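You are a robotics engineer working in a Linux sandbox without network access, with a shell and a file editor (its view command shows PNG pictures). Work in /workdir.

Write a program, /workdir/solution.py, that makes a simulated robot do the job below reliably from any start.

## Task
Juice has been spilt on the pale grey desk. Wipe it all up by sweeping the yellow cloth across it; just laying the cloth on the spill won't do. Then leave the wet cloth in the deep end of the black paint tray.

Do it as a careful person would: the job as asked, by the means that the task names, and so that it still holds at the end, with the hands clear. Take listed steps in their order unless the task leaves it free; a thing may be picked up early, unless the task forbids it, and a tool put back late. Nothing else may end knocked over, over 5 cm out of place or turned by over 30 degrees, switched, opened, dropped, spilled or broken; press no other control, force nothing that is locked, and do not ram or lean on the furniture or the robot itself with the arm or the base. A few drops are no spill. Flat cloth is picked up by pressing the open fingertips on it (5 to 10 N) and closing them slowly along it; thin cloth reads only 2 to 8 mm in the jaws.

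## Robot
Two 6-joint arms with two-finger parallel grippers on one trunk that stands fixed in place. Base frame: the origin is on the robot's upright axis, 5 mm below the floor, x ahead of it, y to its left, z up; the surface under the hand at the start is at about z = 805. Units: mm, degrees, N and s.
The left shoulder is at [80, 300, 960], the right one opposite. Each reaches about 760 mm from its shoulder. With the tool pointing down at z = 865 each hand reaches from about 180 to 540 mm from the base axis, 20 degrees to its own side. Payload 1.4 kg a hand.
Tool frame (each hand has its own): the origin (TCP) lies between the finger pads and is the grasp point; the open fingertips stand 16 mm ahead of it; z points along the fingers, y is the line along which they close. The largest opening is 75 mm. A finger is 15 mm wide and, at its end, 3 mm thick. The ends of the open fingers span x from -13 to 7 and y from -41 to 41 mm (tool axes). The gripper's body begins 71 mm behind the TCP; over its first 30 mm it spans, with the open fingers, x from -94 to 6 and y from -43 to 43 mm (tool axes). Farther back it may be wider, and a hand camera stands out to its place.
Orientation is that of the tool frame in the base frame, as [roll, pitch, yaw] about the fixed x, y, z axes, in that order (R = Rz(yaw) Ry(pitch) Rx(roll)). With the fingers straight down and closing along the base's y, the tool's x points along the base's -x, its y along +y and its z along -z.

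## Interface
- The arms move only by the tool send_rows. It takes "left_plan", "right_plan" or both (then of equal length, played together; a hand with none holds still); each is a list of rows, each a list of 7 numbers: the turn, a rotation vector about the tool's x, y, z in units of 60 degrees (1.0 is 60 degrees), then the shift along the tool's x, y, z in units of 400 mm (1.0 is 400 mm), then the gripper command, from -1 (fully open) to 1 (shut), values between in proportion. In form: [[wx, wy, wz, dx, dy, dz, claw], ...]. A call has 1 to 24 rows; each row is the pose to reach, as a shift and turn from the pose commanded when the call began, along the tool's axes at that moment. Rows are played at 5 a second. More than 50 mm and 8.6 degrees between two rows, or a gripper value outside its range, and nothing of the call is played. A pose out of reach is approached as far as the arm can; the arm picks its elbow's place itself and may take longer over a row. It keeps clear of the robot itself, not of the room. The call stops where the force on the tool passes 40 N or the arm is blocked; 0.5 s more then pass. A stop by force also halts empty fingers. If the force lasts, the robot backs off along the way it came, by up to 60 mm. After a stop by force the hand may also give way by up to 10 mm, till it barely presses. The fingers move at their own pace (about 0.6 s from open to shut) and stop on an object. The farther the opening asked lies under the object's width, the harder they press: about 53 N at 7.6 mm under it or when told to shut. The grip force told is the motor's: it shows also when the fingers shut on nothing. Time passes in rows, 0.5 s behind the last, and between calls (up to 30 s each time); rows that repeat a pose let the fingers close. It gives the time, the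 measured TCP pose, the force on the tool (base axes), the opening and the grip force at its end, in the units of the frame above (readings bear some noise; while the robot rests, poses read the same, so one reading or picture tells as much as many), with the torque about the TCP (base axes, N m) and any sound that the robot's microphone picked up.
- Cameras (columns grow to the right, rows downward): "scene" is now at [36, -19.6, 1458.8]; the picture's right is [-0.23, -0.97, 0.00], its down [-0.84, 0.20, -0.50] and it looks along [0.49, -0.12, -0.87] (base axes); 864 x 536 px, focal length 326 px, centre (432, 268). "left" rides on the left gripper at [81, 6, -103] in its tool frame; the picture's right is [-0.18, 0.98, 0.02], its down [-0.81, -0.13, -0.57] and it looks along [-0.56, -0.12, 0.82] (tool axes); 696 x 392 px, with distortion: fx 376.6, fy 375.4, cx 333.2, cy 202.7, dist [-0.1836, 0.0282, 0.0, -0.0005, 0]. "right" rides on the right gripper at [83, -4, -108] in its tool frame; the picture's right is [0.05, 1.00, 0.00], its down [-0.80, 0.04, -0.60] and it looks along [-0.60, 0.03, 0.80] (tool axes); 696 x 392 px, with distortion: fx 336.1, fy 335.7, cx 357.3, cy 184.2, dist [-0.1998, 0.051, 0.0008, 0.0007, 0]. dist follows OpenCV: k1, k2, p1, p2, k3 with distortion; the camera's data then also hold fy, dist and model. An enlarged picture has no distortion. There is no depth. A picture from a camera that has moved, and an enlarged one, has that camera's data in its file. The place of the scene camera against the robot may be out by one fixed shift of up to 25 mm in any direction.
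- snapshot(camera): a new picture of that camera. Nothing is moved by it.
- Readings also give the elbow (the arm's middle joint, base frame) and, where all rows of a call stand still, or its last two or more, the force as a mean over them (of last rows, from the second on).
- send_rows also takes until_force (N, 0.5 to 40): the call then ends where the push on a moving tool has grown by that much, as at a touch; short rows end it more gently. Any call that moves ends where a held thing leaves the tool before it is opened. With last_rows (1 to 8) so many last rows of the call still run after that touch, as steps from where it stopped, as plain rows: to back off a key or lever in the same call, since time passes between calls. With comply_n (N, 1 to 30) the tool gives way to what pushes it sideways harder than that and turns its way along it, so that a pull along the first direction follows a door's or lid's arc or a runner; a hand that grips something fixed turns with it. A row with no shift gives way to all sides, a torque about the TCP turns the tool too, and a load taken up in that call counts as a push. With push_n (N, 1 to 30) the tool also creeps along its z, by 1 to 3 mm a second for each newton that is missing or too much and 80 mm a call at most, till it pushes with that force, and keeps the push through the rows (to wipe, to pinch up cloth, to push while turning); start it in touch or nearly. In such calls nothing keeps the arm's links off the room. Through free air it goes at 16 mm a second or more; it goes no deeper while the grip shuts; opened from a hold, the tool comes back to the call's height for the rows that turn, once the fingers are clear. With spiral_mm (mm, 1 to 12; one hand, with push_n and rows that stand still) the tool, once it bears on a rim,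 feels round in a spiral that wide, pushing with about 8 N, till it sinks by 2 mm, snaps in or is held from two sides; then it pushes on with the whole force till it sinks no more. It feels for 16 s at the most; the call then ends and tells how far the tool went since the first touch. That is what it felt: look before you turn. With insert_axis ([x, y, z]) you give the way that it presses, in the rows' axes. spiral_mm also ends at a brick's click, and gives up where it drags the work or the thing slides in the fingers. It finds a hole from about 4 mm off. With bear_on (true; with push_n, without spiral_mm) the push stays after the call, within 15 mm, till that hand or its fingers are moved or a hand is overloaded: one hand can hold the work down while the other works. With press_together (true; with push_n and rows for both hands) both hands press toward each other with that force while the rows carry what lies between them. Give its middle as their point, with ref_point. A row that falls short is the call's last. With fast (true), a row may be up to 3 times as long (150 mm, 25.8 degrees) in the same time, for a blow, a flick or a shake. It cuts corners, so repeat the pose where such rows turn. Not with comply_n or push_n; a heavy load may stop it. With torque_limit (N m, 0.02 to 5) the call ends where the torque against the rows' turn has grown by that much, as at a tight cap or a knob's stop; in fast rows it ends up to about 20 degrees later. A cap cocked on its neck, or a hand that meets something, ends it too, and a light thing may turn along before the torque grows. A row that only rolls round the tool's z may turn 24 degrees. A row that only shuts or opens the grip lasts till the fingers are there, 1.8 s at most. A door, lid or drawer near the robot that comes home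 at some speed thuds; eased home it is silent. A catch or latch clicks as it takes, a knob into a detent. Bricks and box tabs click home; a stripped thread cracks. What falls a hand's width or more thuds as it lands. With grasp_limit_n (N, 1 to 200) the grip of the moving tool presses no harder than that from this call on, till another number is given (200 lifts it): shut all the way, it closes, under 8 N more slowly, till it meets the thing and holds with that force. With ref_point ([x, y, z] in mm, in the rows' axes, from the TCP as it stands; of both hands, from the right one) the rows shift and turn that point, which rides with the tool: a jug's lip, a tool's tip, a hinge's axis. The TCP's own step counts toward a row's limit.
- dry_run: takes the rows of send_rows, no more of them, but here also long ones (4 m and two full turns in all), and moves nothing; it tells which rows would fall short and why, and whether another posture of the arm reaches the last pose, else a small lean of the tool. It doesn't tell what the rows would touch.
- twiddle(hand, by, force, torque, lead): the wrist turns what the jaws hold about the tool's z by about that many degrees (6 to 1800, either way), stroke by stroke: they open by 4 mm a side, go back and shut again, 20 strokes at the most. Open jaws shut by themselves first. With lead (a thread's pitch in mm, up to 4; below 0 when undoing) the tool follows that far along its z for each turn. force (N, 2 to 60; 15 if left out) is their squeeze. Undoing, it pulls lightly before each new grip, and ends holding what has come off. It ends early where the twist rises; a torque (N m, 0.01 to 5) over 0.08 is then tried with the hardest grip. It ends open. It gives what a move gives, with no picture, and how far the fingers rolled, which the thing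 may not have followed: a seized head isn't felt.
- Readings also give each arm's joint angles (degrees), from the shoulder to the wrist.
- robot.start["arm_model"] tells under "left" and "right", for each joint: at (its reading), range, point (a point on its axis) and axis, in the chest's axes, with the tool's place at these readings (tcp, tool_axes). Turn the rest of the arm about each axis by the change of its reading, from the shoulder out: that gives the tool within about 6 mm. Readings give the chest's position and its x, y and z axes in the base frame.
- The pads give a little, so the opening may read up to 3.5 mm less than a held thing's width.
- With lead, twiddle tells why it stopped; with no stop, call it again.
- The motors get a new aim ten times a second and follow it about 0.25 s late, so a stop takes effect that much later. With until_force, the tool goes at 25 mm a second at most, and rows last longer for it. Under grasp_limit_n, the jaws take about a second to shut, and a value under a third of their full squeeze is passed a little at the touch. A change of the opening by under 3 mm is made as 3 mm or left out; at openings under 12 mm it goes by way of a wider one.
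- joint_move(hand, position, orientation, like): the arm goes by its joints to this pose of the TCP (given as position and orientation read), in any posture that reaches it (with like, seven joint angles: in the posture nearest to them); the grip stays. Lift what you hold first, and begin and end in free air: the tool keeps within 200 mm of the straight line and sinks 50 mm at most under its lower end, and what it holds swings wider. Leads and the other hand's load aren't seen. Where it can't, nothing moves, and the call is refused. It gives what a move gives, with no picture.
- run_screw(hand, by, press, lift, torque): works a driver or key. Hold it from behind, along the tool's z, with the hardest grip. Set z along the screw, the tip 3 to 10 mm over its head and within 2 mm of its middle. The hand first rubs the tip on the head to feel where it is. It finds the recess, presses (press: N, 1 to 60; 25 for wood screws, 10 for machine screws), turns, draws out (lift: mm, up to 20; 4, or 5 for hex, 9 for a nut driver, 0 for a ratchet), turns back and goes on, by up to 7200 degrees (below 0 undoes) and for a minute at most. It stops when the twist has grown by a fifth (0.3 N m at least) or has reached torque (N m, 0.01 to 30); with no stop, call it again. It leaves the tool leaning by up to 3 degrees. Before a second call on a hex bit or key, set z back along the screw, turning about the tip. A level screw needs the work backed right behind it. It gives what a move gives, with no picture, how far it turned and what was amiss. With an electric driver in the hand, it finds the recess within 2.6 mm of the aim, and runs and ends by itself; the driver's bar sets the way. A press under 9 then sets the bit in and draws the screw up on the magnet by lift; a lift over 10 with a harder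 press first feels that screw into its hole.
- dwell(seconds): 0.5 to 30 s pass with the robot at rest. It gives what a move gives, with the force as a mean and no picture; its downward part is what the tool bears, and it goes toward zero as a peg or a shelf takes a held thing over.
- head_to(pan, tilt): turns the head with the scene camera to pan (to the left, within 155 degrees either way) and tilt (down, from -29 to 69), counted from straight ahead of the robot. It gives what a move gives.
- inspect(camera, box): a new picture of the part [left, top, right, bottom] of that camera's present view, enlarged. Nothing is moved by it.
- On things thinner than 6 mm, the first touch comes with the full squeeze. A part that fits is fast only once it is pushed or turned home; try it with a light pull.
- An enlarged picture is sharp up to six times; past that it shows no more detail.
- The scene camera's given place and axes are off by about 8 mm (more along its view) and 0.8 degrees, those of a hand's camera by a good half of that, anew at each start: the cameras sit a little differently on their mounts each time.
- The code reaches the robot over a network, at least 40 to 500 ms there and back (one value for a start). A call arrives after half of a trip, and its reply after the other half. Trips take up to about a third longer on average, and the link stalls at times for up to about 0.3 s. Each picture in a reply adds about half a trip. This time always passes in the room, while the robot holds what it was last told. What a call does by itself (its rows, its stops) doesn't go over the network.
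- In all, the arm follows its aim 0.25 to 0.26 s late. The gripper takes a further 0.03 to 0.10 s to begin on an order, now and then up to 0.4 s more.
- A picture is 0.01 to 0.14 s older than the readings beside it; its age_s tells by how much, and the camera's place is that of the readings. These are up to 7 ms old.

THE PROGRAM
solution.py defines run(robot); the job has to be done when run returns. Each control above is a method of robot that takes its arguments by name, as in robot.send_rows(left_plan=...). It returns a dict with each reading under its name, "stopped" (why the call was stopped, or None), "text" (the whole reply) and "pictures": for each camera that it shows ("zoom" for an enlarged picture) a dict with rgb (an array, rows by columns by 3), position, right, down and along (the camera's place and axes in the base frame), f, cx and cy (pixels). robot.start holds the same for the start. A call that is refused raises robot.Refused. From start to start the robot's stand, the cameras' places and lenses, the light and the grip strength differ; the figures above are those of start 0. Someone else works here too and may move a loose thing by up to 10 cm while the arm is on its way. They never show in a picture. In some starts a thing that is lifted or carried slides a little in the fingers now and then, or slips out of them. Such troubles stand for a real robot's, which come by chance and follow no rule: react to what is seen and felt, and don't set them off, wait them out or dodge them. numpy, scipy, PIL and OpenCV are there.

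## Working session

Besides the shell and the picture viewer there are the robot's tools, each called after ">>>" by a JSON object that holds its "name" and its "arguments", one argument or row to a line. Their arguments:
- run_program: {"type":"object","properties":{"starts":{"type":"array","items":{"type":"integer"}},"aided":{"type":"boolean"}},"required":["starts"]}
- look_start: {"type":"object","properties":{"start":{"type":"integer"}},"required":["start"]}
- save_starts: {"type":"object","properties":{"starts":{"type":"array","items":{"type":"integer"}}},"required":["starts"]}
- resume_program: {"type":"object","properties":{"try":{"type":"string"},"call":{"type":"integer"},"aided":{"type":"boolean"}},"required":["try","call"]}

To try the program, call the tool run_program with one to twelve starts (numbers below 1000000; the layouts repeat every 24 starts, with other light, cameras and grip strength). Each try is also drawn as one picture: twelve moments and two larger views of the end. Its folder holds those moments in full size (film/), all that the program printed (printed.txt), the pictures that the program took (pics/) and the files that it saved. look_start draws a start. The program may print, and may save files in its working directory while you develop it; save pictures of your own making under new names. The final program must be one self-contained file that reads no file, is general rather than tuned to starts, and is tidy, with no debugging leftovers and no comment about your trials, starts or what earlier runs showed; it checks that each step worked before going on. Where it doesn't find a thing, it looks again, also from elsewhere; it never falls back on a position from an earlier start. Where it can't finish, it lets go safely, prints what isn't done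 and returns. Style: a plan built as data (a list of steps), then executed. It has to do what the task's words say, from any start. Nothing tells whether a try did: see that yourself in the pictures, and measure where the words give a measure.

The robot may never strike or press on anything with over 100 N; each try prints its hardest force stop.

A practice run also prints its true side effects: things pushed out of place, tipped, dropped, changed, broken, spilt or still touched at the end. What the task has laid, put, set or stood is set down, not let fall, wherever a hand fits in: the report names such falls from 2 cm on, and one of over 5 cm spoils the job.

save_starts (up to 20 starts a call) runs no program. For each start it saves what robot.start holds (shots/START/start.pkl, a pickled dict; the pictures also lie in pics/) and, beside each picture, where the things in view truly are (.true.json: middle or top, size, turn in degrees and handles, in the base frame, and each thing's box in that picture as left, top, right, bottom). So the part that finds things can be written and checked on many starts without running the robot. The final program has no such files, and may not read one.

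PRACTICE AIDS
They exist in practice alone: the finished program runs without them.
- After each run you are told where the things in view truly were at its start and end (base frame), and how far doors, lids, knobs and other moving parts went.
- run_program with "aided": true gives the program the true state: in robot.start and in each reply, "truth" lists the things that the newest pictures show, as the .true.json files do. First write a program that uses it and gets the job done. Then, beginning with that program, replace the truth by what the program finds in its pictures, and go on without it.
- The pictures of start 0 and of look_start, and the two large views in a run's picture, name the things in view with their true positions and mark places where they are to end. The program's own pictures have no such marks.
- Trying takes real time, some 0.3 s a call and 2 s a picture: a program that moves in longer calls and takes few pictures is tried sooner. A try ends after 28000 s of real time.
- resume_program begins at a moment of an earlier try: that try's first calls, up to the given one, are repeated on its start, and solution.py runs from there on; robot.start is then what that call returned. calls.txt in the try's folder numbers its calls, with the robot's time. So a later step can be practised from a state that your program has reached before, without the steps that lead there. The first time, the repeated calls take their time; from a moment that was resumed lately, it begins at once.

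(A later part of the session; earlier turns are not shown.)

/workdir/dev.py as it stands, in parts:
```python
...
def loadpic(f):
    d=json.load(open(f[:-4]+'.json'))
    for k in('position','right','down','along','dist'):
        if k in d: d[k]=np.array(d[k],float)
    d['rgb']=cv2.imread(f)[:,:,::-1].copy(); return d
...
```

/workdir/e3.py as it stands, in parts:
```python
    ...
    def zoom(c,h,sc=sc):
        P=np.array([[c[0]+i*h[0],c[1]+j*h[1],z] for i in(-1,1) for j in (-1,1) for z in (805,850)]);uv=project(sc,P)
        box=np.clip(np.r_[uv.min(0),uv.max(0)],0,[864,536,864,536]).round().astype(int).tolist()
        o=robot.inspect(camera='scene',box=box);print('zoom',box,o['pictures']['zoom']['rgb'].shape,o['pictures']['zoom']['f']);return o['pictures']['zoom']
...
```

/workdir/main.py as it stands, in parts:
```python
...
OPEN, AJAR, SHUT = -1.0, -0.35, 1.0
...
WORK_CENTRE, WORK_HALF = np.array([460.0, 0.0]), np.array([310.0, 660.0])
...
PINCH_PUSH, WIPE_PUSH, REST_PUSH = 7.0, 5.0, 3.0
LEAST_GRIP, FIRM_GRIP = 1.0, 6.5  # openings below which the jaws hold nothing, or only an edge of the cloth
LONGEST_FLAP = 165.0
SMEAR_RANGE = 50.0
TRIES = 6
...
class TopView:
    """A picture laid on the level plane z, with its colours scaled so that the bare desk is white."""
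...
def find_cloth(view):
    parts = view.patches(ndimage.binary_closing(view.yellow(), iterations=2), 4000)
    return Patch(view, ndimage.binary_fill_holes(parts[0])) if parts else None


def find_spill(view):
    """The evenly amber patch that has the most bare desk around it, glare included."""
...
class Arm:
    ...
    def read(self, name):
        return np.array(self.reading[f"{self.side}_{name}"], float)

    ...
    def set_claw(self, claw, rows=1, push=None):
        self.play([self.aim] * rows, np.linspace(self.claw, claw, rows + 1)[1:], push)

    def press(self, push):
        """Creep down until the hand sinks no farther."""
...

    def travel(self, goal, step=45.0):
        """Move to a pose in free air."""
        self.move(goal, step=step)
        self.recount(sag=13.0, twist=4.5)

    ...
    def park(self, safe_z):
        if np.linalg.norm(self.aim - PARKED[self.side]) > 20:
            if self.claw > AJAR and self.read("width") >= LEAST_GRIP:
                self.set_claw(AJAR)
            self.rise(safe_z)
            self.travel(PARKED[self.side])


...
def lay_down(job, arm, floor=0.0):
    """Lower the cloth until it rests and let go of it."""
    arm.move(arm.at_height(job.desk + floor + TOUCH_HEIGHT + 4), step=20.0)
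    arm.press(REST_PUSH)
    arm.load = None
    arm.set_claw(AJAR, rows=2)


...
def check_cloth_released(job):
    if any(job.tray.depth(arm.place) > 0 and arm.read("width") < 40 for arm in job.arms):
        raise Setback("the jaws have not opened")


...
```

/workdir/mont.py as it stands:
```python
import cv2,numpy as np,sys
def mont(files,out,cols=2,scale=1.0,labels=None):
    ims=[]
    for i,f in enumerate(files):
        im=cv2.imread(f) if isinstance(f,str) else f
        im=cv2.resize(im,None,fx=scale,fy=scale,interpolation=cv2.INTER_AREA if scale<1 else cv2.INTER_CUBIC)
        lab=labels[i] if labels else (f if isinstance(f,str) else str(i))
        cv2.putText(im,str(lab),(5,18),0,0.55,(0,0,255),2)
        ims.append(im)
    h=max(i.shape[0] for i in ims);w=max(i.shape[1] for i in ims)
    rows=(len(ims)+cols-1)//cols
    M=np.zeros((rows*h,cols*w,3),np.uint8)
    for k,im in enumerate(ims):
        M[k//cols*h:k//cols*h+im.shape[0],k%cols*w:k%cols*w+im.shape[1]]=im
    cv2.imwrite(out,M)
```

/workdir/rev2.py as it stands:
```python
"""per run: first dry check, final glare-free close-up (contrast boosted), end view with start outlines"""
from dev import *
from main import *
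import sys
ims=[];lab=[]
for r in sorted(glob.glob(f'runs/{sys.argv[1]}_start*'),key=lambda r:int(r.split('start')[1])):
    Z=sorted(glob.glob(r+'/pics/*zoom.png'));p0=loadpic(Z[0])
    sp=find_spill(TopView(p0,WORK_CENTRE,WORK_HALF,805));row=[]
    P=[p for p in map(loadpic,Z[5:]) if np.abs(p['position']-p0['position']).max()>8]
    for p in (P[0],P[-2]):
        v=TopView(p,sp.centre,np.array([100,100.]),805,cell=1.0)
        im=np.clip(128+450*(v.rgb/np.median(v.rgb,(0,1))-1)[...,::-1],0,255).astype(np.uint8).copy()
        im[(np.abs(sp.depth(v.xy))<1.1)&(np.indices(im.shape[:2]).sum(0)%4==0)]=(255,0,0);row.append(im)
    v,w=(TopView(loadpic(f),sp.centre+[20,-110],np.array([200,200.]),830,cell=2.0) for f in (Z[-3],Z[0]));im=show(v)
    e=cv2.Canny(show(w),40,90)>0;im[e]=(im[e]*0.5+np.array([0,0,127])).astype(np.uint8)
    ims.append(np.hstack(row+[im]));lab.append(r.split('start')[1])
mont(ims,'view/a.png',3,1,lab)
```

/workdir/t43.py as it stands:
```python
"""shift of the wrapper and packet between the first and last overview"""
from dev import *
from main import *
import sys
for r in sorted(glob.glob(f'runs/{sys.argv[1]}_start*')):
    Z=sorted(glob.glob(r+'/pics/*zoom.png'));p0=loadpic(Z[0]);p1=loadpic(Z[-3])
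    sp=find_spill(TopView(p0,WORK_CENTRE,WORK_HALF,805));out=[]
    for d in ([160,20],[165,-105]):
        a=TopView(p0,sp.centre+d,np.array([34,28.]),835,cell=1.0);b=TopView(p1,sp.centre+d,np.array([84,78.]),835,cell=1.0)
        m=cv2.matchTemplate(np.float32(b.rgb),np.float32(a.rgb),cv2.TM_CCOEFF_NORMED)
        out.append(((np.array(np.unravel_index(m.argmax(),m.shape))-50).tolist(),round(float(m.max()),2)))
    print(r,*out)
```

View /workdir/view/b.png

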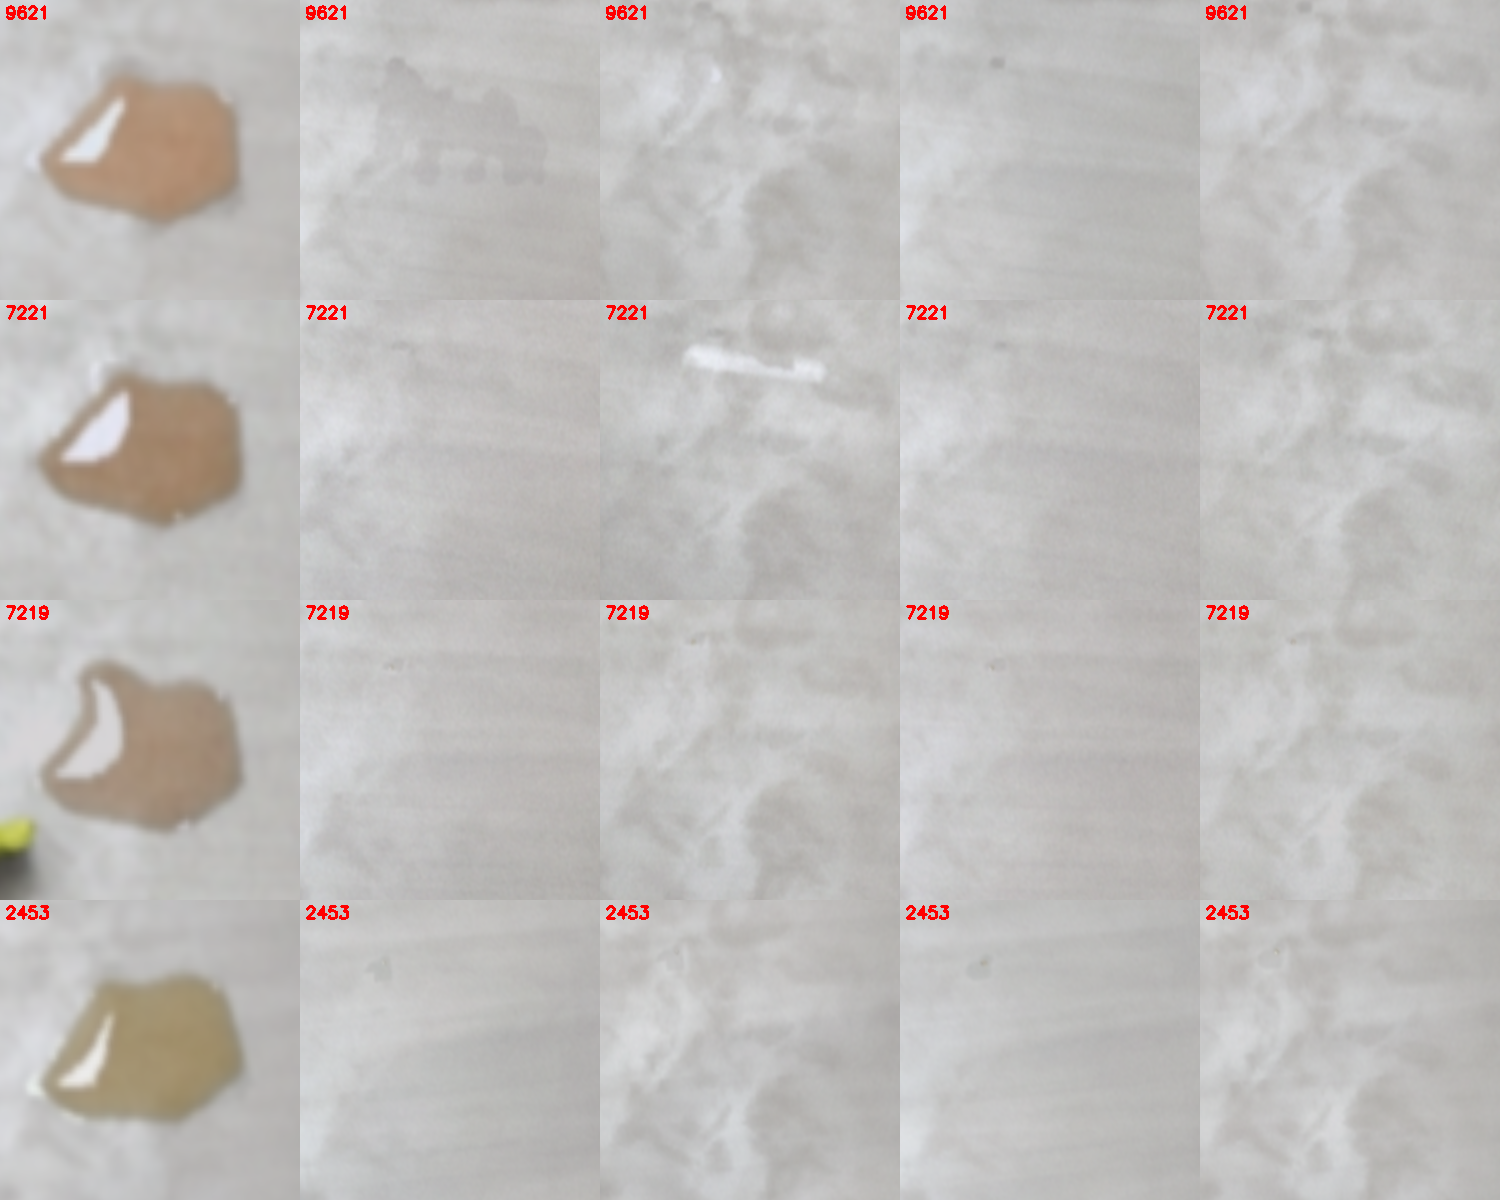

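View /workdir/view/a.png

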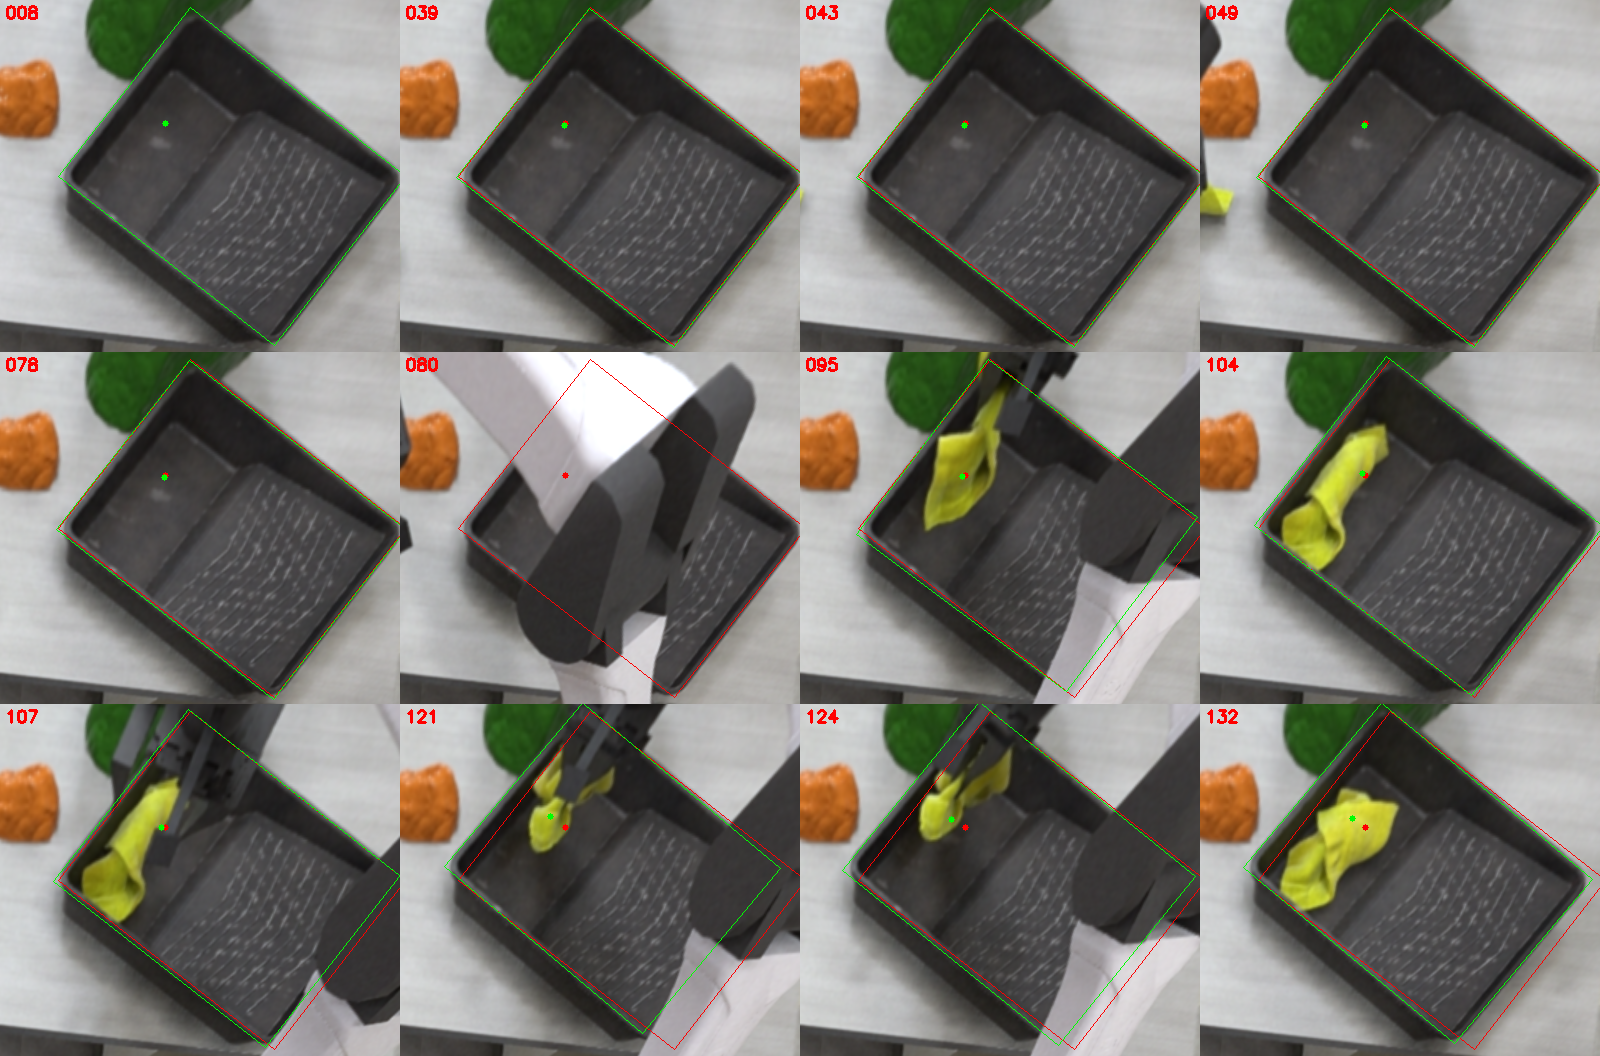

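```bash
cd /workdir && python - <<'E'
s=open('main.py').read()
def rep(a,b):
    global s
    assert s.count(a)==1,a
    s=s.replace(a,b)
rep('''LONGEST_FLAP = 165.0
''','''FREE_OPENING = 40.0  # from which on the jaws have let go
LONGEST_FLAP = 165.0
''')
rep('''    def travel(self, goal, step=45.0):
''','''    def release(self):
        """Open the jaws far enough to free the cloth, and give them time to get there."""
        self.load = None
        for _ in range(3):
            self.set_claw(AJAR, rows=2)
            if self.read("width") >= FREE_OPENING:
                break

    def travel(self, goal, step=45.0):
''')
rep('''    arm.press(REST_PUSH)
    arm.load = None
    arm.set_claw(AJAR, rows=2)
''','''    arm.press(REST_PUSH)
    arm.release()
''')
rep('''                self.set_claw(AJAR)
''','''                self.release()
''')
rep('''arm.read("width") < 40 for''','''arm.read("width") < FREE_OPENING for''')
open('main.py','w').write(s)
E
cat > t45.py <<'E'
from dev import *
from main import *
rows=[]
seen=set()
for r in sorted(glob.glob('runs/0*_start*')):
    n=r.split('start')[1]
    if int(r[5:8])<9 or n in seen: continue
    seen.add(n)
    Z=sorted(glob.glob(r+'/pics/*zoom.png'));p0=loadpic(Z[0])
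    v=TopView(p0,WORK_CENTRE,WORK_HALF,805);sp=find_spill(v);m=(sp.depths>6)&(v.red-v.blue>0.15)
    c=find_cloth(v);k=c.depths>8
    rows.append((n,*[float(np.median(x[m])) for x in(v.red,v.blue,v.red-v.blue,v.light)],len(sp.points)*4,*[float(np.median(x[k])) for x in(v.red,v.blue,v.light)]))
for r in sorted(rows,key=lambda r:r[1]): print(r[0].rjust(5),' '.join(f'{x:7.2f}' for x in r[1:]))
E
python t45.py
```

```text
   32    1.07    0.77    0.30    0.90 5008.00    0.92    0.29    1.07
 7220    1.08    0.83    0.25    1.02 3872.00    0.93    0.35    1.22
 4818    1.09    0.81    0.28    1.02 5004.00    0.93    0.24    1.13
   19    1.09    0.80    0.29    0.88 5424.00    0.91    0.17    1.02
 1018    1.09    0.72    0.37    1.04 5188.00    0.94    0.31    1.16
 2453    1.09    0.78    0.31    0.94 4728.00    0.92    0.33    1.15
 9619    1.09    0.80    0.29    0.98 4928.00    0.96    0.26    1.17
   42    1.09    0.78    0.31    1.01 4916.00    0.95    0.27    1.09
   40    1.09    0.78    0.32    1.04 4804.00    0.93    0.23    1.05
 7222    1.09    0.80    0.29    0.95 4796.00    0.96    0.30    0.89
   30    1.09    0.76    0.34    0.89 5292.00    0.90    0.30    1.26
   46    1.10    0.81    0.29    0.90 4668.00    0.89    0.27    0.94
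 1009    1.10    0.78    0.32    1.07 4640.00    0.94    0.36    1.22
 7201    1.10    0.72    0.38    1.02 5272.00    0.95    0.30    1.20
   15    1.10    0.72    0.38    0.91 5132.00    0.93    0.23    1.09
 4823    1.10    0.74    0.36    0.90 6396.00    0.97    0.35    1.05
 7210    1.10    0.84    0.26    1.03 4884.00    0.91    0.33    1.11
 4811    1.11    0.81    0.29    0.98 5524.00    0.89    0.28    1.14
   31    1.11    0.78    0.33    1.01 4928.00    0.92    0.23    1.17
 1015    1.11    0.73    0.39    1.01 5348.00    0.97    0.38    1.10
    3    1.11    0.70    0.41    0.99 5596.00    0.96    0.20    1.11
 1013    1.12    0.72    0.40    0.90 5248.00    0.88    0.21    1.19
   38    1.12    0.77    0.35    1.04 5248.00    0.97    0.34    1.20
 4807    1.12    0.82    0.30    0.97 4920.00    0.90    0.19    1.11
 4816    1.12    0.72    0.40    0.91 5036.00    0.93    0.26    1.03
 4822    1.12    0.73    0.39    0.90 5068.00    0.92    0.21    0.92
 9608    1.12    0.85    0.28    0.97 4700.00    0.94    0.32    0.97
   23    1.12    0.80    0.32    1.02 6184.00    0.94    0.24    1.13
 2400    1.12    0.75    0.37    0.89 4996.00    0.91    0.24    1.15
 4821    1.12    0.75    0.37    1.02 5364.00    0.95    0.18    1.11
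 4817    1.13    0.77    0.35    0.98 5268.00    0.93    0.29    1.01
 7214    1.13    0.76    0.37    1.08 5372.00    0.93    0.32    1.14
 7246    1.13    0.85    0.28    1.04 4844.00    0.93    0.31    0.99
 1019    1.13    0.78    0.35    0.98 5528.00    0.90    0.22    1.17
   53    1.13    0.75    0.38    0.92 5276.00    0.93    0.20    1.23
   16    1.13    0.81    0.32    0.99 4912.00    0.96    0.31    0.96
   49    1.13    0.87    0.26    0.98 4244.00    0.92    0.36    1.12
 4813    1.13    0.80    0.33    0.89 5240.00    0.96    0.30    1.16
 2405    1.13    0.66    0.47    1.01 5652.00    0.95    0.19    1.26
   12    1.13    0.83    0.30    1.11 6148.00    0.91    0.30    1.26
    7    1.13    0.71    0.42    0.97 5708.00    0.92    0.19    1.06
 9600    1.13    0.81    0.32    0.98 5256.00    0.90    0.19    1.15
 7219    1.13    0.88    0.26    0.93 4780.00    0.95    0.31    1.07
 9609    1.13    0.68    0.46    0.89 5524.00    0.90    0.36    1.14
   37    1.13    0.64    0.49    1.09 5608.00    0.93    0.21    1.23
 1017    1.14    0.83    0.31    1.04 4688.00    0.92    0.32    1.04
 4808    1.14    0.75    0.38    1.08 5428.00    0.94    0.26    1.05
 9607    1.14    0.78    0.36    1.05 5652.00    0.93    0.22    1.08
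   18    1.14    0.80    0.33    0.96 5408.00    0.97    0.22    1.21
   36    1.14    0.73    0.40    0.91 6288.00    0.93    0.23    1.15
   22    1.14    0.75    0.38    1.03 5356.00    0.90    0.27    0.98
 2419    1.14    0.77    0.37    0.98 5888.00    0.89    0.24    1.03
   27    1.14    0.68    0.46    0.90 5580.00    0.91    0.26    1.13
    9    1.14    0.62    0.52    1.11 5400.00    0.90    0.24    1.14
 9603    1.14    0.78    0.36    1.01 4868.00    0.93    0.20    1.16
   25    1.14    0.86    0.28    1.08 4624.00    0.93    0.29    1.27
 1008    1.14    0.78    0.37    0.96 5280.00    0.93    0.32    1.19
 9601    1.14    0.85    0.29    0.97 4676.00    0.91    0.27    1.20
 2401    1.15    0.80    0.35    1.00 5092.00    0.93    0.27    1.30
   47    1.15    0.84    0.31    0.98 6400.00    0.89    0.25    1.15
 9612    1.15    0.81    0.33    1.05 5904.00    0.96    0.24    1.12
 7202    1.15    0.65    0.50    1.06 5464.00    0.94    0.22    1.24
   43    1.15    0.85    0.30    1.08 4968.00    0.99    0.36    1.02
   44    1.15    0.77    0.39    1.02 5352.00    0.92    0.27    1.08
 7205    1.15    0.69    0.46    0.90 5564.00    0.89    0.15    1.23
    1    1.15    0.89    0.27    1.08 4304.00    0.95    0.37    1.13
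   20    1.15    0.80    0.35    1.02 5596.00    0.92    0.24    1.21
    8    1.16    0.78    0.38    1.01 5180.00    0.93    0.32    1.01
 7200    1.16    0.86    0.29    0.99 4956.00    0.96    0.28    1.02
 9606    1.16    0.77    0.39    1.07 5624.00    0.96    0.22    1.17
   14    1.16    0.77    0.39    1.05 5236.00    0.95    0.27    1.15
   50    1.16    0.75    0.41    0.89 5284.00    0.90    0.18    1.20
    5    1.16    0.69    0.47    0.99 5660.00    0.95    0.24    1.25
 4803    1.16    0.76    0.40    0.90 5232.00    0.89    0.22    1.12
 4806    1.16    0.67    0.50    1.11 5848.00    0.93    0.28    1.17
 1021    1.16    0.62    0.55    0.91 5848.00    0.94    0.21    1.12
 2409    1.17    0.85    0.32    0.89 4836.00    0.95    0.37    1.02
   33    1.17    0.83    0.34    0.93 5000.00    0.92    0.36    1.04
 9602    1.17    0.63    0.55    0.92 5476.00    0.94    0.24    1.27
   61    1.17    0.84    0.33    0.96 4816.00    0.92    0.20    1.18
 1016    1.18    0.74    0.43    0.95 5428.00    0.96    0.24    1.01
 2433    1.18    0.76    0.41    1.04 5476.00    0.98    0.28    1.11
 2412    1.18    0.78    0.40    1.09 6460.00    0.97    0.28    1.13
   39    1.18    0.75    0.44    0.98 5564.00    0.94    0.20    1.14
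 2415    1.18    0.71    0.47    1.01 5076.00    0.96    0.27    1.23
   34    1.19    0.80    0.39    1.14 5560.00    0.93    0.21    1.14
 7221    1.19    0.82    0.36    0.91 5240.00    0.95    0.36    1.07
 2443    1.19    0.76    0.43    1.09 5952.00    0.94    0.27    1.15
   13    1.19    0.76    0.43    0.94 5652.00    0.93    0.30    1.13
   35    1.20    0.78    0.42    1.06 5604.00    0.95    0.31    1.09
 1014    1.20    0.70    0.51    0.88 5840.00    0.94    0.34    1.06
 2429    1.20    0.72    0.49    1.00 5544.00    0.92    0.22    1.22
 7206    1.21    0.77    0.43    1.08 5444.00    0.90    0.24    1.21
 2402    1.21    0.70    0.51    1.00 5784.00    0.92    0.20    1.19
 9621    1.21    0.83    0.37    0.99 4952.00    0.96    0.25    1.08
 1011    1.21    0.77    0.44    0.98 5412.00    0.93    0.26    1.14
    2    1.22    0.73    0.48    0.88 5296.00    0.97    0.25    1.08
   29    1.22    0.78    0.44    1.15 5244.00    0.94    0.21    1.26
 1010    1.23    0.73    0.49    0.94 5572.00    0.89    0.19    1.10
 9605    1.23    0.75    0.49    1.06 5752.00    0.96    0.27    1.26
   26    1.24    0.71    0.53    1.11 5744.00    0.93    0.26    1.24
```

```bash
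cd /workdir && cp main.py solution.py && cp main.py main_v6.py && python -m py_compile solution.py && diff main_v5.py solution.py; awk 'length>120' solution.py | wc -l
```

```text
45a46
> FREE_OPENING = 40.0  # from which on the jaws have let go
460a462,469
>     def release(self):
>         """Open the jaws far enough to free the cloth, and give them time to get there."""
>         self.load = None
>         for _ in range(3):
>             self.set_claw(AJAR, rows=2)
>             if self.read("width") >= FREE_OPENING:
>                 break
> 
477c486
<                 self.set_claw(AJAR)
---
>                 self.release()
722,723c731
<     arm.load = None
<     arm.set_claw(AJAR, rows=2)
---
>     arm.release()
904c912
<     if any(job.tray.depth(arm.place) > 0 and arm.read("width") < 40 for arm in job.arms):
---
>     if any(job.tray.depth(arm.place) > 0 and arm.read("width") < FREE_OPENING for arm in job.arms):
0
```

>>> {"name": "run_program", "arguments": {
  "starts": [12000,12002,12010,12011,12013,12015,12016,12017,12018,12019,12021,12023]
}}

```text
start 12000: the program ran to its end; ended at 163 s after 89 calls; force stops 0; side effects: none; picture: runs/020_start12000/film.png
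truly, at the start (base frame, mm): yellow cleaning cloth middle [368.0, 292.0, 819.0], its own corners [[443.0, 232.0, 809.0], [422.0, 304.0, 809.0], [273.0, 350.0, 806.0], [396.0, 337.0, 829.0]], 42% lying open; paint tray middle [482.0, -188.0, 837.0], turned -84.0 degrees; drinking glass middle [539.0, 361.0, 850.0], turned 70.0 degrees; crumpled sandwich wrapper middle [636.0, 139.0, 827.0]; green flask middle [700.0, 283.0, 918.0], turned 80.0 degrees; lime middle [689.0, 420.0, 825.0], turned 98.0 degrees; filler jar middle [591.0, 562.0, 899.0], turned 126.0 degrees; flask stopper middle [700.0, 283.0, 1036.0], turned 80.0 degrees; filler jar lid middle [591.0, 562.0, 982.0], turned 126.0 degrees; crumpled snack packet middle [633.0, 10.0, 833.0]; green lunch bag middle [755.0, -136.0, 895.0]; black tool pouch middle [78.0, -532.0, 819.0]; tape measure middle [790.0, 405.0, 823.0], turned 68.0 degrees
truly, at the end (base frame, mm): yellow cleaning cloth middle [481.0, -76.0, 828.0], its own corners [[526.0, -32.0, 812.0], [491.0, -60.0, 811.0], [397.0, -101.0, 814.0], [471.0, -40.0, 827.0]], 24% lying open; paint tray middle [482.0, -191.0, 837.0], turned -84.0 degrees; black tool pouch middle [78.0, -532.0, 819.0]; drinking glass middle [539.0, 361.0, 850.0], turned 70.0 degrees; filler jar middle [591.0, 562.0, 899.0], turned 126.0 degrees; glove box middle [243.0, -829.0, 760.0], turned 169.0 degrees; masking tape roll middle [631.0, 683.0, 828.0], turned 96.0 degrees
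Done: no juice is seen on the desk, and the cloth lies in the tray's deep end.

start 12002: the program ran to its end; ended at 144 s after 84 calls; force stops 0; side effects: none; picture: runs/020_start12002/film.png
truly, at the start (base frame, mm): yellow cleaning cloth middle [349.0, 209.0, 811.0], its own corners [[381.0, 187.0, 802.0], [403.0, 304.0, 804.0], [246.0, 269.0, 809.0], [392.0, 231.0, 820.0]], 47% lying open; paint tray middle [387.0, -320.0, 831.0], turned -90.0 degrees; drinking glass middle [546.0, 274.0, 845.0], turned 82.0 degrees; filler jar middle [566.0, 415.0, 894.0], turned 120.0 degrees; filler jar lid middle [566.0, 415.0, 977.0], turned 120.0 degrees; crumpled snack packet middle [555.0, -137.0, 828.0]; lime middle [650.0, 265.0, 820.0], turned 92.0 degrees; green lunch bag middle [662.0, -295.0, 890.0]; green flask middle [660.0, 151.0, 913.0], turned 104.0 degrees; masking tape roll middle [618.0, 533.0, 823.0], turned 90.0 degrees; flask stopper middle [660.0, 151.0, 1031.0], turned 104.0 degrees; crumpled sandwich wrapper middle [570.0, -9.0, 822.0]; tape measure middle [755.0, 255.0, 835.0], turned 87.0 degrees; plastic cup middle [659.0, -29.0, 846.0], turned 53.0 degrees; green carrier bag middle [780.0, 457.0, 850.0]; crumpled tissue middle [802.0, -211.0, 816.0]
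truly, at the end (base frame, mm): yellow cleaning cloth middle [393.0, -221.0, 823.0], its own corners [[404.0, -214.0, 806.0], [359.0, -206.0, 806.0], [284.0, -204.0, 813.0], [408.0, -197.0, 846.0]], 28% lying open; paint tray middle [387.0, -320.0, 831.0], turned -90.0 degrees; filler jar lid middle [566.0, 415.0, 977.0], turned 120.0 degrees; filler jar middle [566.0, 415.0, 894.0], turned 120.0 degrees; drinking glass middle [546.0, 274.0, 845.0], turned 82.0 degrees; masking tape roll middle [618.0, 533.0, 823.0], turned 90.0 degrees; black tool pouch middle [-50.0, -623.0, 814.0]
Done: no juice is seen on the desk, and the cloth lies in the tray's deep end.

start 12010: the program ran to its end; ended at 156 s after 90 calls; force stops 0; side effects: none; picture: runs/020_start12010/film.png
truly, at the start (base frame, mm): yellow cleaning cloth middle [469.0, 266.0, 827.0], its own corners [[518.0, 206.0, 811.0], [461.0, 266.0, 810.0], [363.0, 327.0, 819.0], [506.0, 317.0, 829.0]], 39% lying open; paint tray middle [456.0, -244.0, 839.0], turned -92.0 degrees; drinking glass middle [595.0, 264.0, 853.0], turned 133.0 degrees; filler jar middle [670.0, 483.0, 902.0], turned 118.0 degrees; crumpled snack packet middle [634.0, -69.0, 836.0]; green lunch bag middle [733.0, -231.0, 899.0]; filler jar lid middle [670.0, 483.0, 985.0], turned 118.0 degrees; lime middle [747.0, 329.0, 828.0], turned 90.0 degrees; crumpled sandwich wrapper middle [654.0, 58.0, 830.0]; green flask middle [758.0, 139.0, 921.0], turned 35.0 degrees; flask stopper middle [758.0, 139.0, 1039.0], turned 35.0 degrees; masking tape roll middle [727.0, 598.0, 831.0], turned 88.0 degrees
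truly, at the end (base frame, mm): yellow cleaning cloth middle [466.0, -134.0, 829.0], its own corners [[556.0, -98.0, 814.0], [444.0, -140.0, 815.0], [384.0, -128.0, 814.0], [447.0, -103.0, 825.0]], 25% lying open; paint tray middle [458.0, -248.0, 839.0], turned -92.0 degrees; black tool pouch middle [7.0, -526.0, 822.0]; filler jar middle [670.0, 483.0, 902.0], turned 118.0 degrees; drinking glass middle [595.0, 264.0, 853.0], turned 133.0 degrees
Done: no juice is seen on the desk, and the cloth lies in the tray's deep end.

start 12011: the program ran to its end; ended at 172 s after 85 calls; force stops 0; side effects: none; picture: runs/020_start12011/film.png
truly, at the start (base frame, mm): yellow cleaning cloth middle [430.0, 345.0, 825.0], its own corners [[501.0, 258.0, 812.0], [446.0, 438.0, 812.0], [352.0, 329.0, 812.0], [457.0, 403.0, 817.0]], 42% lying open; paint tray middle [451.0, -181.0, 840.0], turned -86.0 degrees; drinking glass middle [615.0, 339.0, 855.0], turned 46.0 degrees; crumpled sandwich wrapper middle [614.0, 142.0, 832.0]; lime middle [674.0, 421.0, 830.0], turned 96.0 degrees; filler jar middle [580.0, 565.0, 903.0], turned 124.0 degrees; filler jar lid middle [580.0, 565.0, 987.0], turned 124.0 degrees; green flask middle [744.0, 273.0, 922.0], turned 116.0 degrees; crumpled snack packet middle [608.0, 13.0, 838.0]; green lunch bag middle [725.0, -136.0, 900.0]; flask stopper middle [744.0, 273.0, 1040.0], turned 116.0 degrees; tape measure middle [802.0, 407.0, 827.0], turned 95.0 degrees; plastic cup middle [786.0, 96.0, 856.0], turned 79.0 degrees
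truly, at the end (base frame, mm): yellow cleaning cloth middle [451.0, -81.0, 833.0], its own corners [[556.0, -94.0, 816.0], [424.0, -71.0, 816.0], [390.0, -103.0, 819.0], [450.0, -58.0, 816.0]], 26% lying open; paint tray middle [451.0, -181.0, 840.0], turned -86.0 degrees; black tool pouch middle [38.0, -513.0, 824.0]; filler jar middle [580.0, 565.0, 903.0], turned 124.0 degrees; drinking glass middle [615.0, 339.0, 855.0], turned 46.0 degrees; glove box middle [229.0, -843.0, 764.0], turned 162.0 degrees; masking tape roll middle [623.0, 686.0, 832.0], turned 94.0 degrees
Done: no juice is seen on the desk, and the cloth lies in the tray's deep end.

start 12013: the program ran to its end; ended at 149 s after 87 calls; force stops 0; side effects: none; picture: runs/020_start12013/film.png
truly, at the start (base frame, mm): yellow cleaning cloth middle [440.0, 250.0, 822.0], its own corners [[532.0, 195.0, 812.0], [398.0, 284.0, 812.0], [320.0, 221.0, 817.0], [446.0, 319.0, 817.0]], 46% lying open; paint tray middle [421.0, -273.0, 840.0], turned -92.0 degrees; drinking glass middle [585.0, 218.0, 855.0], turned 93.0 degrees; filler jar middle [625.0, 456.0, 904.0], turned 118.0 degrees; crumpled snack packet middle [597.0, -96.0, 838.0]; filler jar lid middle [625.0, 456.0, 987.0], turned 118.0 degrees; green lunch bag middle [698.0, -257.0, 900.0]; lime middle [704.0, 303.0, 830.0], turned 91.0 degrees; crumpled sandwich wrapper middle [615.0, 31.0, 832.0]; green flask middle [740.0, 144.0, 923.0], turned 39.0 degrees; masking tape roll middle [680.0, 572.0, 833.0], turned 88.0 degrees; flask stopper middle [740.0, 144.0, 1041.0], turned 39.0 degrees; tape measure middle [810.0, 278.0, 828.0], turned 110.0 degrees
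truly, at the end (base frame, mm): yellow cleaning cloth middle [431.0, -174.0, 829.0], its own corners [[518.0, -199.0, 817.0], [373.0, -180.0, 828.0], [328.0, -176.0, 820.0], [419.0, -139.0, 816.0]], 27% lying open; paint tray middle [421.0, -272.0, 840.0], turned -92.0 degrees; filler jar middle [625.0, 456.0, 904.0], turned 118.0 degrees; black tool pouch middle [-23.0, -563.0, 824.0]; glove box middle [120.0, -800.0, 765.0], turned 149.0 degrees; drinking glass middle [585.0, 218.0, 855.0], turned 93.0 degrees
Done: no juice is seen on the desk, and the cloth lies in the tray's deep end.

start 12015: the program ran to its end; ended at 186 s after 87 calls; force stops 0; side effects: none; picture: runs/020_start12015/film.png
truly, at the start (base frame, mm): yellow cleaning cloth middle [452.0, 238.0, 820.0], its own corners [[497.0, 174.0, 804.0], [444.0, 238.0, 803.0], [351.0, 305.0, 813.0], [492.0, 286.0, 822.0]], 39% lying open; paint tray middle [405.0, -271.0, 835.0], turned -96.0 degrees; drinking glass middle [577.0, 219.0, 846.0], turned 40.0 degrees; crumpled snack packet middle [593.0, -108.0, 829.0]; green lunch bag middle [681.0, -276.0, 892.0]; filler jar middle [667.0, 440.0, 895.0], turned 114.0 degrees; filler jar lid middle [667.0, 440.0, 978.0], turned 114.0 degrees; lime middle [734.0, 281.0, 821.0], turned 86.0 degrees; crumpled sandwich wrapper middle [623.0, 18.0, 824.0]; green flask middle [745.0, 166.0, 914.0], turned 130.0 degrees; flask stopper middle [745.0, 166.0, 1032.0], turned 130.0 degrees; masking tape roll middle [732.0, 551.0, 824.0], turned 84.0 degrees; crumpled tissue middle [830.0, -209.0, 817.0]
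truly, at the end (base frame, mm): yellow cleaning cloth middle [437.0, -185.0, 821.0], its own corners [[534.0, -166.0, 808.0], [421.0, -185.0, 815.0], [366.0, -169.0, 809.0], [429.0, -152.0, 808.0]], 27% lying open; paint tray middle [405.0, -271.0, 835.0], turned -96.0 degrees; filler jar middle [667.0, 440.0, 895.0], turned 114.0 degrees; black tool pouch middle [-63.0, -521.0, 815.0]; drinking glass middle [577.0, 219.0, 846.0], turned 40.0 degrees
Done: no juice is seen on the desk, and the cloth lies in the tray's deep end.

start 12016: the program ran to its end; ended at 164 s after 88 calls; force stops 0; side effects: none; picture: runs/020_start12016/film.png
truly, at the start (base frame, mm): yellow cleaning cloth middle [432.0, 284.0, 818.0], its own corners [[438.0, 183.0, 811.0], [452.0, 278.0, 801.0], [388.0, 266.0, 801.0], [463.0, 354.0, 801.0]], 31% lying open; paint tray middle [452.0, -240.0, 830.0], turned -94.0 degrees; drinking glass middle [633.0, 254.0, 844.0], turned 51.0 degrees; filler jar middle [681.0, 482.0, 893.0], turned 116.0 degrees; crumpled snack packet middle [634.0, -69.0, 827.0]; green lunch bag middle [730.0, -233.0, 889.0]; filler jar lid middle [681.0, 482.0, 976.0], turned 116.0 degrees; green flask middle [748.0, 239.0, 912.0], turned 131.0 degrees; crumpled sandwich wrapper middle [657.0, 58.0, 821.0]; lime middle [755.0, 326.0, 819.0], turned 89.0 degrees; flask stopper middle [748.0, 239.0, 1030.0], turned 131.0 degrees
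truly, at the end (base frame, mm): yellow cleaning cloth middle [460.0, -131.0, 823.0], its own corners [[500.0, -189.0, 806.0], [483.0, -90.0, 805.0], [437.0, -169.0, 805.0], [470.0, -114.0, 805.0]], 23% lying open; paint tray middle [456.0, -233.0, 830.0], turned -92.0 degrees; black tool pouch middle [-2.0, -514.0, 813.0]; filler jar middle [681.0, 482.0, 893.0], turned 116.0 degrees; glove box middle [105.0, -809.0, 754.0], turned 175.0 degrees
Done: no juice is seen on the desk, and the cloth lies in the tray's deep end.

start 12017: the program ran to its end; ended at 164 s after 87 calls; force stops 0; side effects: none; picture: runs/020_start12017/film.png
truly, at the start (base frame, mm): yellow cleaning cloth middle [437.0, 344.0, 814.0], its own corners [[493.0, 247.0, 800.0], [457.0, 396.0, 800.0], [384.0, 329.0, 801.0], [469.0, 405.0, 816.0]], 36% lying open; paint tray middle [468.0, -174.0, 830.0], turned -86.0 degrees; drinking glass middle [644.0, 348.0, 842.0], turned 115.0 degrees; crumpled sandwich wrapper middle [630.0, 149.0, 820.0]; lime middle [690.0, 428.0, 817.0], turned 96.0 degrees; green flask middle [730.0, 278.0, 910.0], turned 126.0 degrees; filler jar middle [596.0, 572.0, 891.0], turned 124.0 degrees; filler jar lid middle [596.0, 572.0, 974.0], turned 124.0 degrees; flask stopper middle [730.0, 278.0, 1028.0], turned 126.0 degrees; crumpled snack packet middle [624.0, 20.0, 825.0]; green lunch bag middle [742.0, -129.0, 888.0]; black tool pouch middle [55.0, -507.0, 811.0]
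truly, at the end (base frame, mm): yellow cleaning cloth middle [455.0, -66.0, 823.0], its own corners [[544.0, -87.0, 804.0], [384.0, -68.0, 805.0], [442.0, -88.0, 806.0], [422.0, -53.0, 805.0]], 28% lying open; paint tray middle [468.0, -174.0, 830.0], turned -86.0 degrees; black tool pouch middle [55.0, -507.0, 811.0]; filler jar middle [596.0, 572.0, 891.0], turned 124.0 degrees; glove box middle [243.0, -763.0, 752.0], turned 88.0 degrees; drinking glass middle [644.0, 348.0, 842.0], turned 115.0 degrees
Done: no juice is seen on the desk, and the cloth lies in the tray's deep end.

start 12018: the program ran to its end; ended at 153 s after 87 calls; force stops 0; side effects: none; picture: runs/020_start12018/film.png
truly, at the start (base frame, mm): yellow cleaning cloth middle [372.0, 301.0, 825.0], its own corners [[389.0, 300.0, 807.0], [347.0, 399.0, 807.0], [303.0, 307.0, 804.0], [423.0, 339.0, 808.0]], 32% lying open; paint tray middle [473.0, -188.0, 835.0], turned -86.0 degrees; drinking glass middle [587.0, 359.0, 849.0], turned 82.0 degrees; crumpled sandwich wrapper middle [640.0, 134.0, 827.0]; lime middle [704.0, 412.0, 824.0], turned 96.0 degrees; filler jar middle [611.0, 557.0, 898.0], turned 124.0 degrees; filler jar lid middle [611.0, 557.0, 981.0], turned 124.0 degrees; green flask middle [771.0, 273.0, 917.0], turned 109.0 degrees; crumpled snack packet middle [632.0, 5.0, 832.0]; green lunch bag middle [748.0, -146.0, 895.0]; flask stopper middle [771.0, 273.0, 1035.0], turned 109.0 degrees
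truly, at the end (base frame, mm): yellow cleaning cloth middle [471.0, -83.0, 825.0], its own corners [[466.0, -78.0, 812.0], [430.0, -84.0, 811.0], [398.0, -113.0, 813.0], [511.0, -34.0, 844.0]], 25% lying open; paint tray middle [474.0, -191.0, 835.0], turned -86.0 degrees; black tool pouch middle [57.0, -515.0, 818.0]; filler jar middle [611.0, 557.0, 898.0], turned 124.0 degrees; drinking glass middle [587.0, 359.0, 849.0], turned 82.0 degrees; glove box middle [270.0, -782.0, 759.0], turned 100.0 degrees
Done: no juice is seen on the desk, and the cloth lies in the tray's deep end.

start 12019: the program ran to its end; ended at 222 s after 104 calls; force stops 0; side effects: none; picture: runs/020_start12019/film.png
truly, at the start (base frame, mm): yellow cleaning cloth middle [394.0, 208.0, 817.0], its own corners [[444.0, 109.0, 809.0], [413.0, 204.0, 801.0], [314.0, 165.0, 793.0], [417.0, 281.0, 801.0]], 37% lying open; paint tray middle [438.0, -254.0, 830.0], turned -92.0 degrees; drinking glass middle [644.0, 230.0, 843.0], turned 106.0 degrees; filler jar middle [648.0, 474.0, 892.0], turned 118.0 degrees; crumpled snack packet middle [615.0, -78.0, 826.0]; filler jar lid middle [648.0, 474.0, 975.0], turned 118.0 degrees; green lunch bag middle [715.0, -239.0, 889.0]; lime middle [726.0, 320.0, 818.0], turned 90.0 degrees; crumpled sandwich wrapper middle [635.0, 49.0, 821.0]; green flask middle [754.0, 212.0, 911.0], turned 74.0 degrees; flask stopper middle [754.0, 212.0, 1029.0], turned 74.0 degrees; masking tape roll middle [704.0, 589.0, 821.0], turned 88.0 degrees; plastic cup middle [725.0, -27.0, 844.0], turned 59.0 degrees
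truly, at the end (base frame, mm): yellow cleaning cloth middle [445.0, -163.0, 819.0], its own corners [[487.0, -227.0, 820.0], [456.0, -147.0, 804.0], [393.0, -182.0, 808.0], [448.0, -110.0, 807.0]], 32% lying open; paint tray middle [438.0, -254.0, 830.0], turned -92.0 degrees; black tool pouch middle [-8.0, -539.0, 812.0]; filler jar middle [648.0, 474.0, 892.0], turned 118.0 degrees; glove box middle [214.0, -832.0, 753.0], turned 104.0 degrees
Setback in 'wipe up the juice': about 28 square mm of juice are still seen.
Done: no juice is seen on the desk, and the cloth lies in the tray's deep end.

start 12021: the program ran to its end; ended at 187 s after 89 calls; force stops 0; side effects: none; picture: runs/020_start12021/film.png
truly, at the start (base frame, mm): yellow cleaning cloth middle [449.0, 228.0, 819.0], its own corners [[493.0, 164.0, 803.0], [441.0, 229.0, 802.0], [348.0, 297.0, 811.0], [490.0, 276.0, 821.0]], 39% lying open; paint tray middle [447.0, -381.0, 832.0], turned -129.0 degrees; drinking glass middle [577.0, 189.0, 845.0], turned 120.0 degrees; crumpled snack packet middle [587.0, -118.0, 828.0]; filler jar middle [666.0, 429.0, 894.0], turned 113.0 degrees; filler jar lid middle [666.0, 429.0, 977.0], turned 113.0 degrees; green lunch bag middle [728.0, -334.0, 891.0]; lime middle [731.0, 269.0, 820.0], turned 85.0 degrees; crumpled sandwich wrapper middle [618.0, 7.0, 822.0]; masking tape roll middle [732.0, 539.0, 823.0], turned 83.0 degrees; tape measure middle [819.0, 239.0, 841.0], turned 142.0 degrees; green flask middle [794.0, 125.0, 913.0], turned 55.0 degrees; crumpled tissue middle [823.0, -222.0, 816.0]; plastic cup middle [729.0, 11.0, 846.0], turned 136.0 degrees
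truly, at the end (base frame, mm): yellow cleaning cloth middle [519.0, -301.0, 822.0], its own corners [[632.0, -348.0, 807.0], [500.0, -297.0, 806.0], [417.0, -241.0, 815.0], [520.0, -270.0, 847.0]], 41% lying open; paint tray middle [447.0, -381.0, 832.0], turned -129.0 degrees; filler jar middle [666.0, 429.0, 894.0], turned 113.0 degrees; black tool pouch middle [-72.0, -526.0, 814.0]; tall water bottle middle [507.0, -869.0, 894.0], turned 168.0 degrees
Done: no juice is seen on the desk, and the cloth lies in the tray's deep end.

start 12023: the program ran to its end; ended at 154 s after 87 calls; force stops 0; side effects: none; picture: runs/020_start12023/film.png
truly, at the start (base frame, mm): yellow cleaning cloth middle [417.0, 214.0, 827.0], its own corners [[405.0, 144.0, 820.0], [416.0, 128.0, 810.0], [397.0, 304.0, 814.0], [434.0, 195.0, 810.0]], 35% lying open; paint tray middle [416.0, -252.0, 838.0], turned -96.0 degrees; drinking glass middle [620.0, 201.0, 853.0], turned 34.0 degrees; crumpled snack packet middle [601.0, -91.0, 836.0]; green lunch bag middle [689.0, -260.0, 898.0]; filler jar middle [676.0, 457.0, 902.0], turned 114.0 degrees; filler jar lid middle [676.0, 457.0, 985.0], turned 114.0 degrees; lime middle [742.0, 297.0, 828.0], turned 86.0 degrees; crumpled sandwich wrapper middle [631.0, 34.0, 830.0]; masking tape roll middle [741.0, 567.0, 831.0], turned 84.0 degrees; green flask middle [795.0, 110.0, 921.0], turned 92.0 degrees
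truly, at the end (base frame, mm): yellow cleaning cloth middle [431.0, -163.0, 832.0], its own corners [[535.0, -153.0, 814.0], [488.0, -200.0, 814.0], [347.0, -188.0, 814.0], [443.0, -156.0, 820.0]], 32% lying open; paint tray middle [416.0, -252.0, 838.0], turned -96.0 degrees; glove box middle [102.0, -789.0, 848.0], turned -121.0 degrees; black tool pouch middle [-56.0, -504.0, 822.0]; filler jar middle [676.0, 457.0, 902.0], turned 114.0 degrees
Done: no juice is seen on the desk, and the cloth lies in the tray's deep end.
```

```bash
cd /workdir && python rev2.py 020 && python t43.py 020; cmp solution.py runs/020_start12023/solution.py && echo same
```

```text
runs/020_start12000 ([0, 0], 0.99) ([0, 0], 0.99)
runs/020_start12002 ([-1, 0], 0.99) ([0, 0], 1.0)
runs/020_start12010 ([0, 0], 1.0) ([0, 0], 0.99)
runs/020_start12011 ([0, 0], 0.98) ([0, 0], 0.99)
runs/020_start12013 ([0, 0], 0.99) ([0, 0], 1.0)
runs/020_start12015 ([0, 0], 0.98) ([1, 0], 0.99)
runs/020_start12016 ([0, 0], 0.98) ([0, 0], 0.99)
runs/020_start12017 ([0, 0], 0.99) ([0, 0], 1.0)
runs/020_start12018 ([0, 0], 0.98) ([0, 0], 1.0)
runs/020_start12019 ([0, 0], 0.97) ([0, 0], 0.99)
runs/020_start12021 ([0, 0], 0.99) ([0, 0], 0.99)
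runs/020_start12023 ([0, 0], 1.0) ([0, 0], 0.99)
same
```

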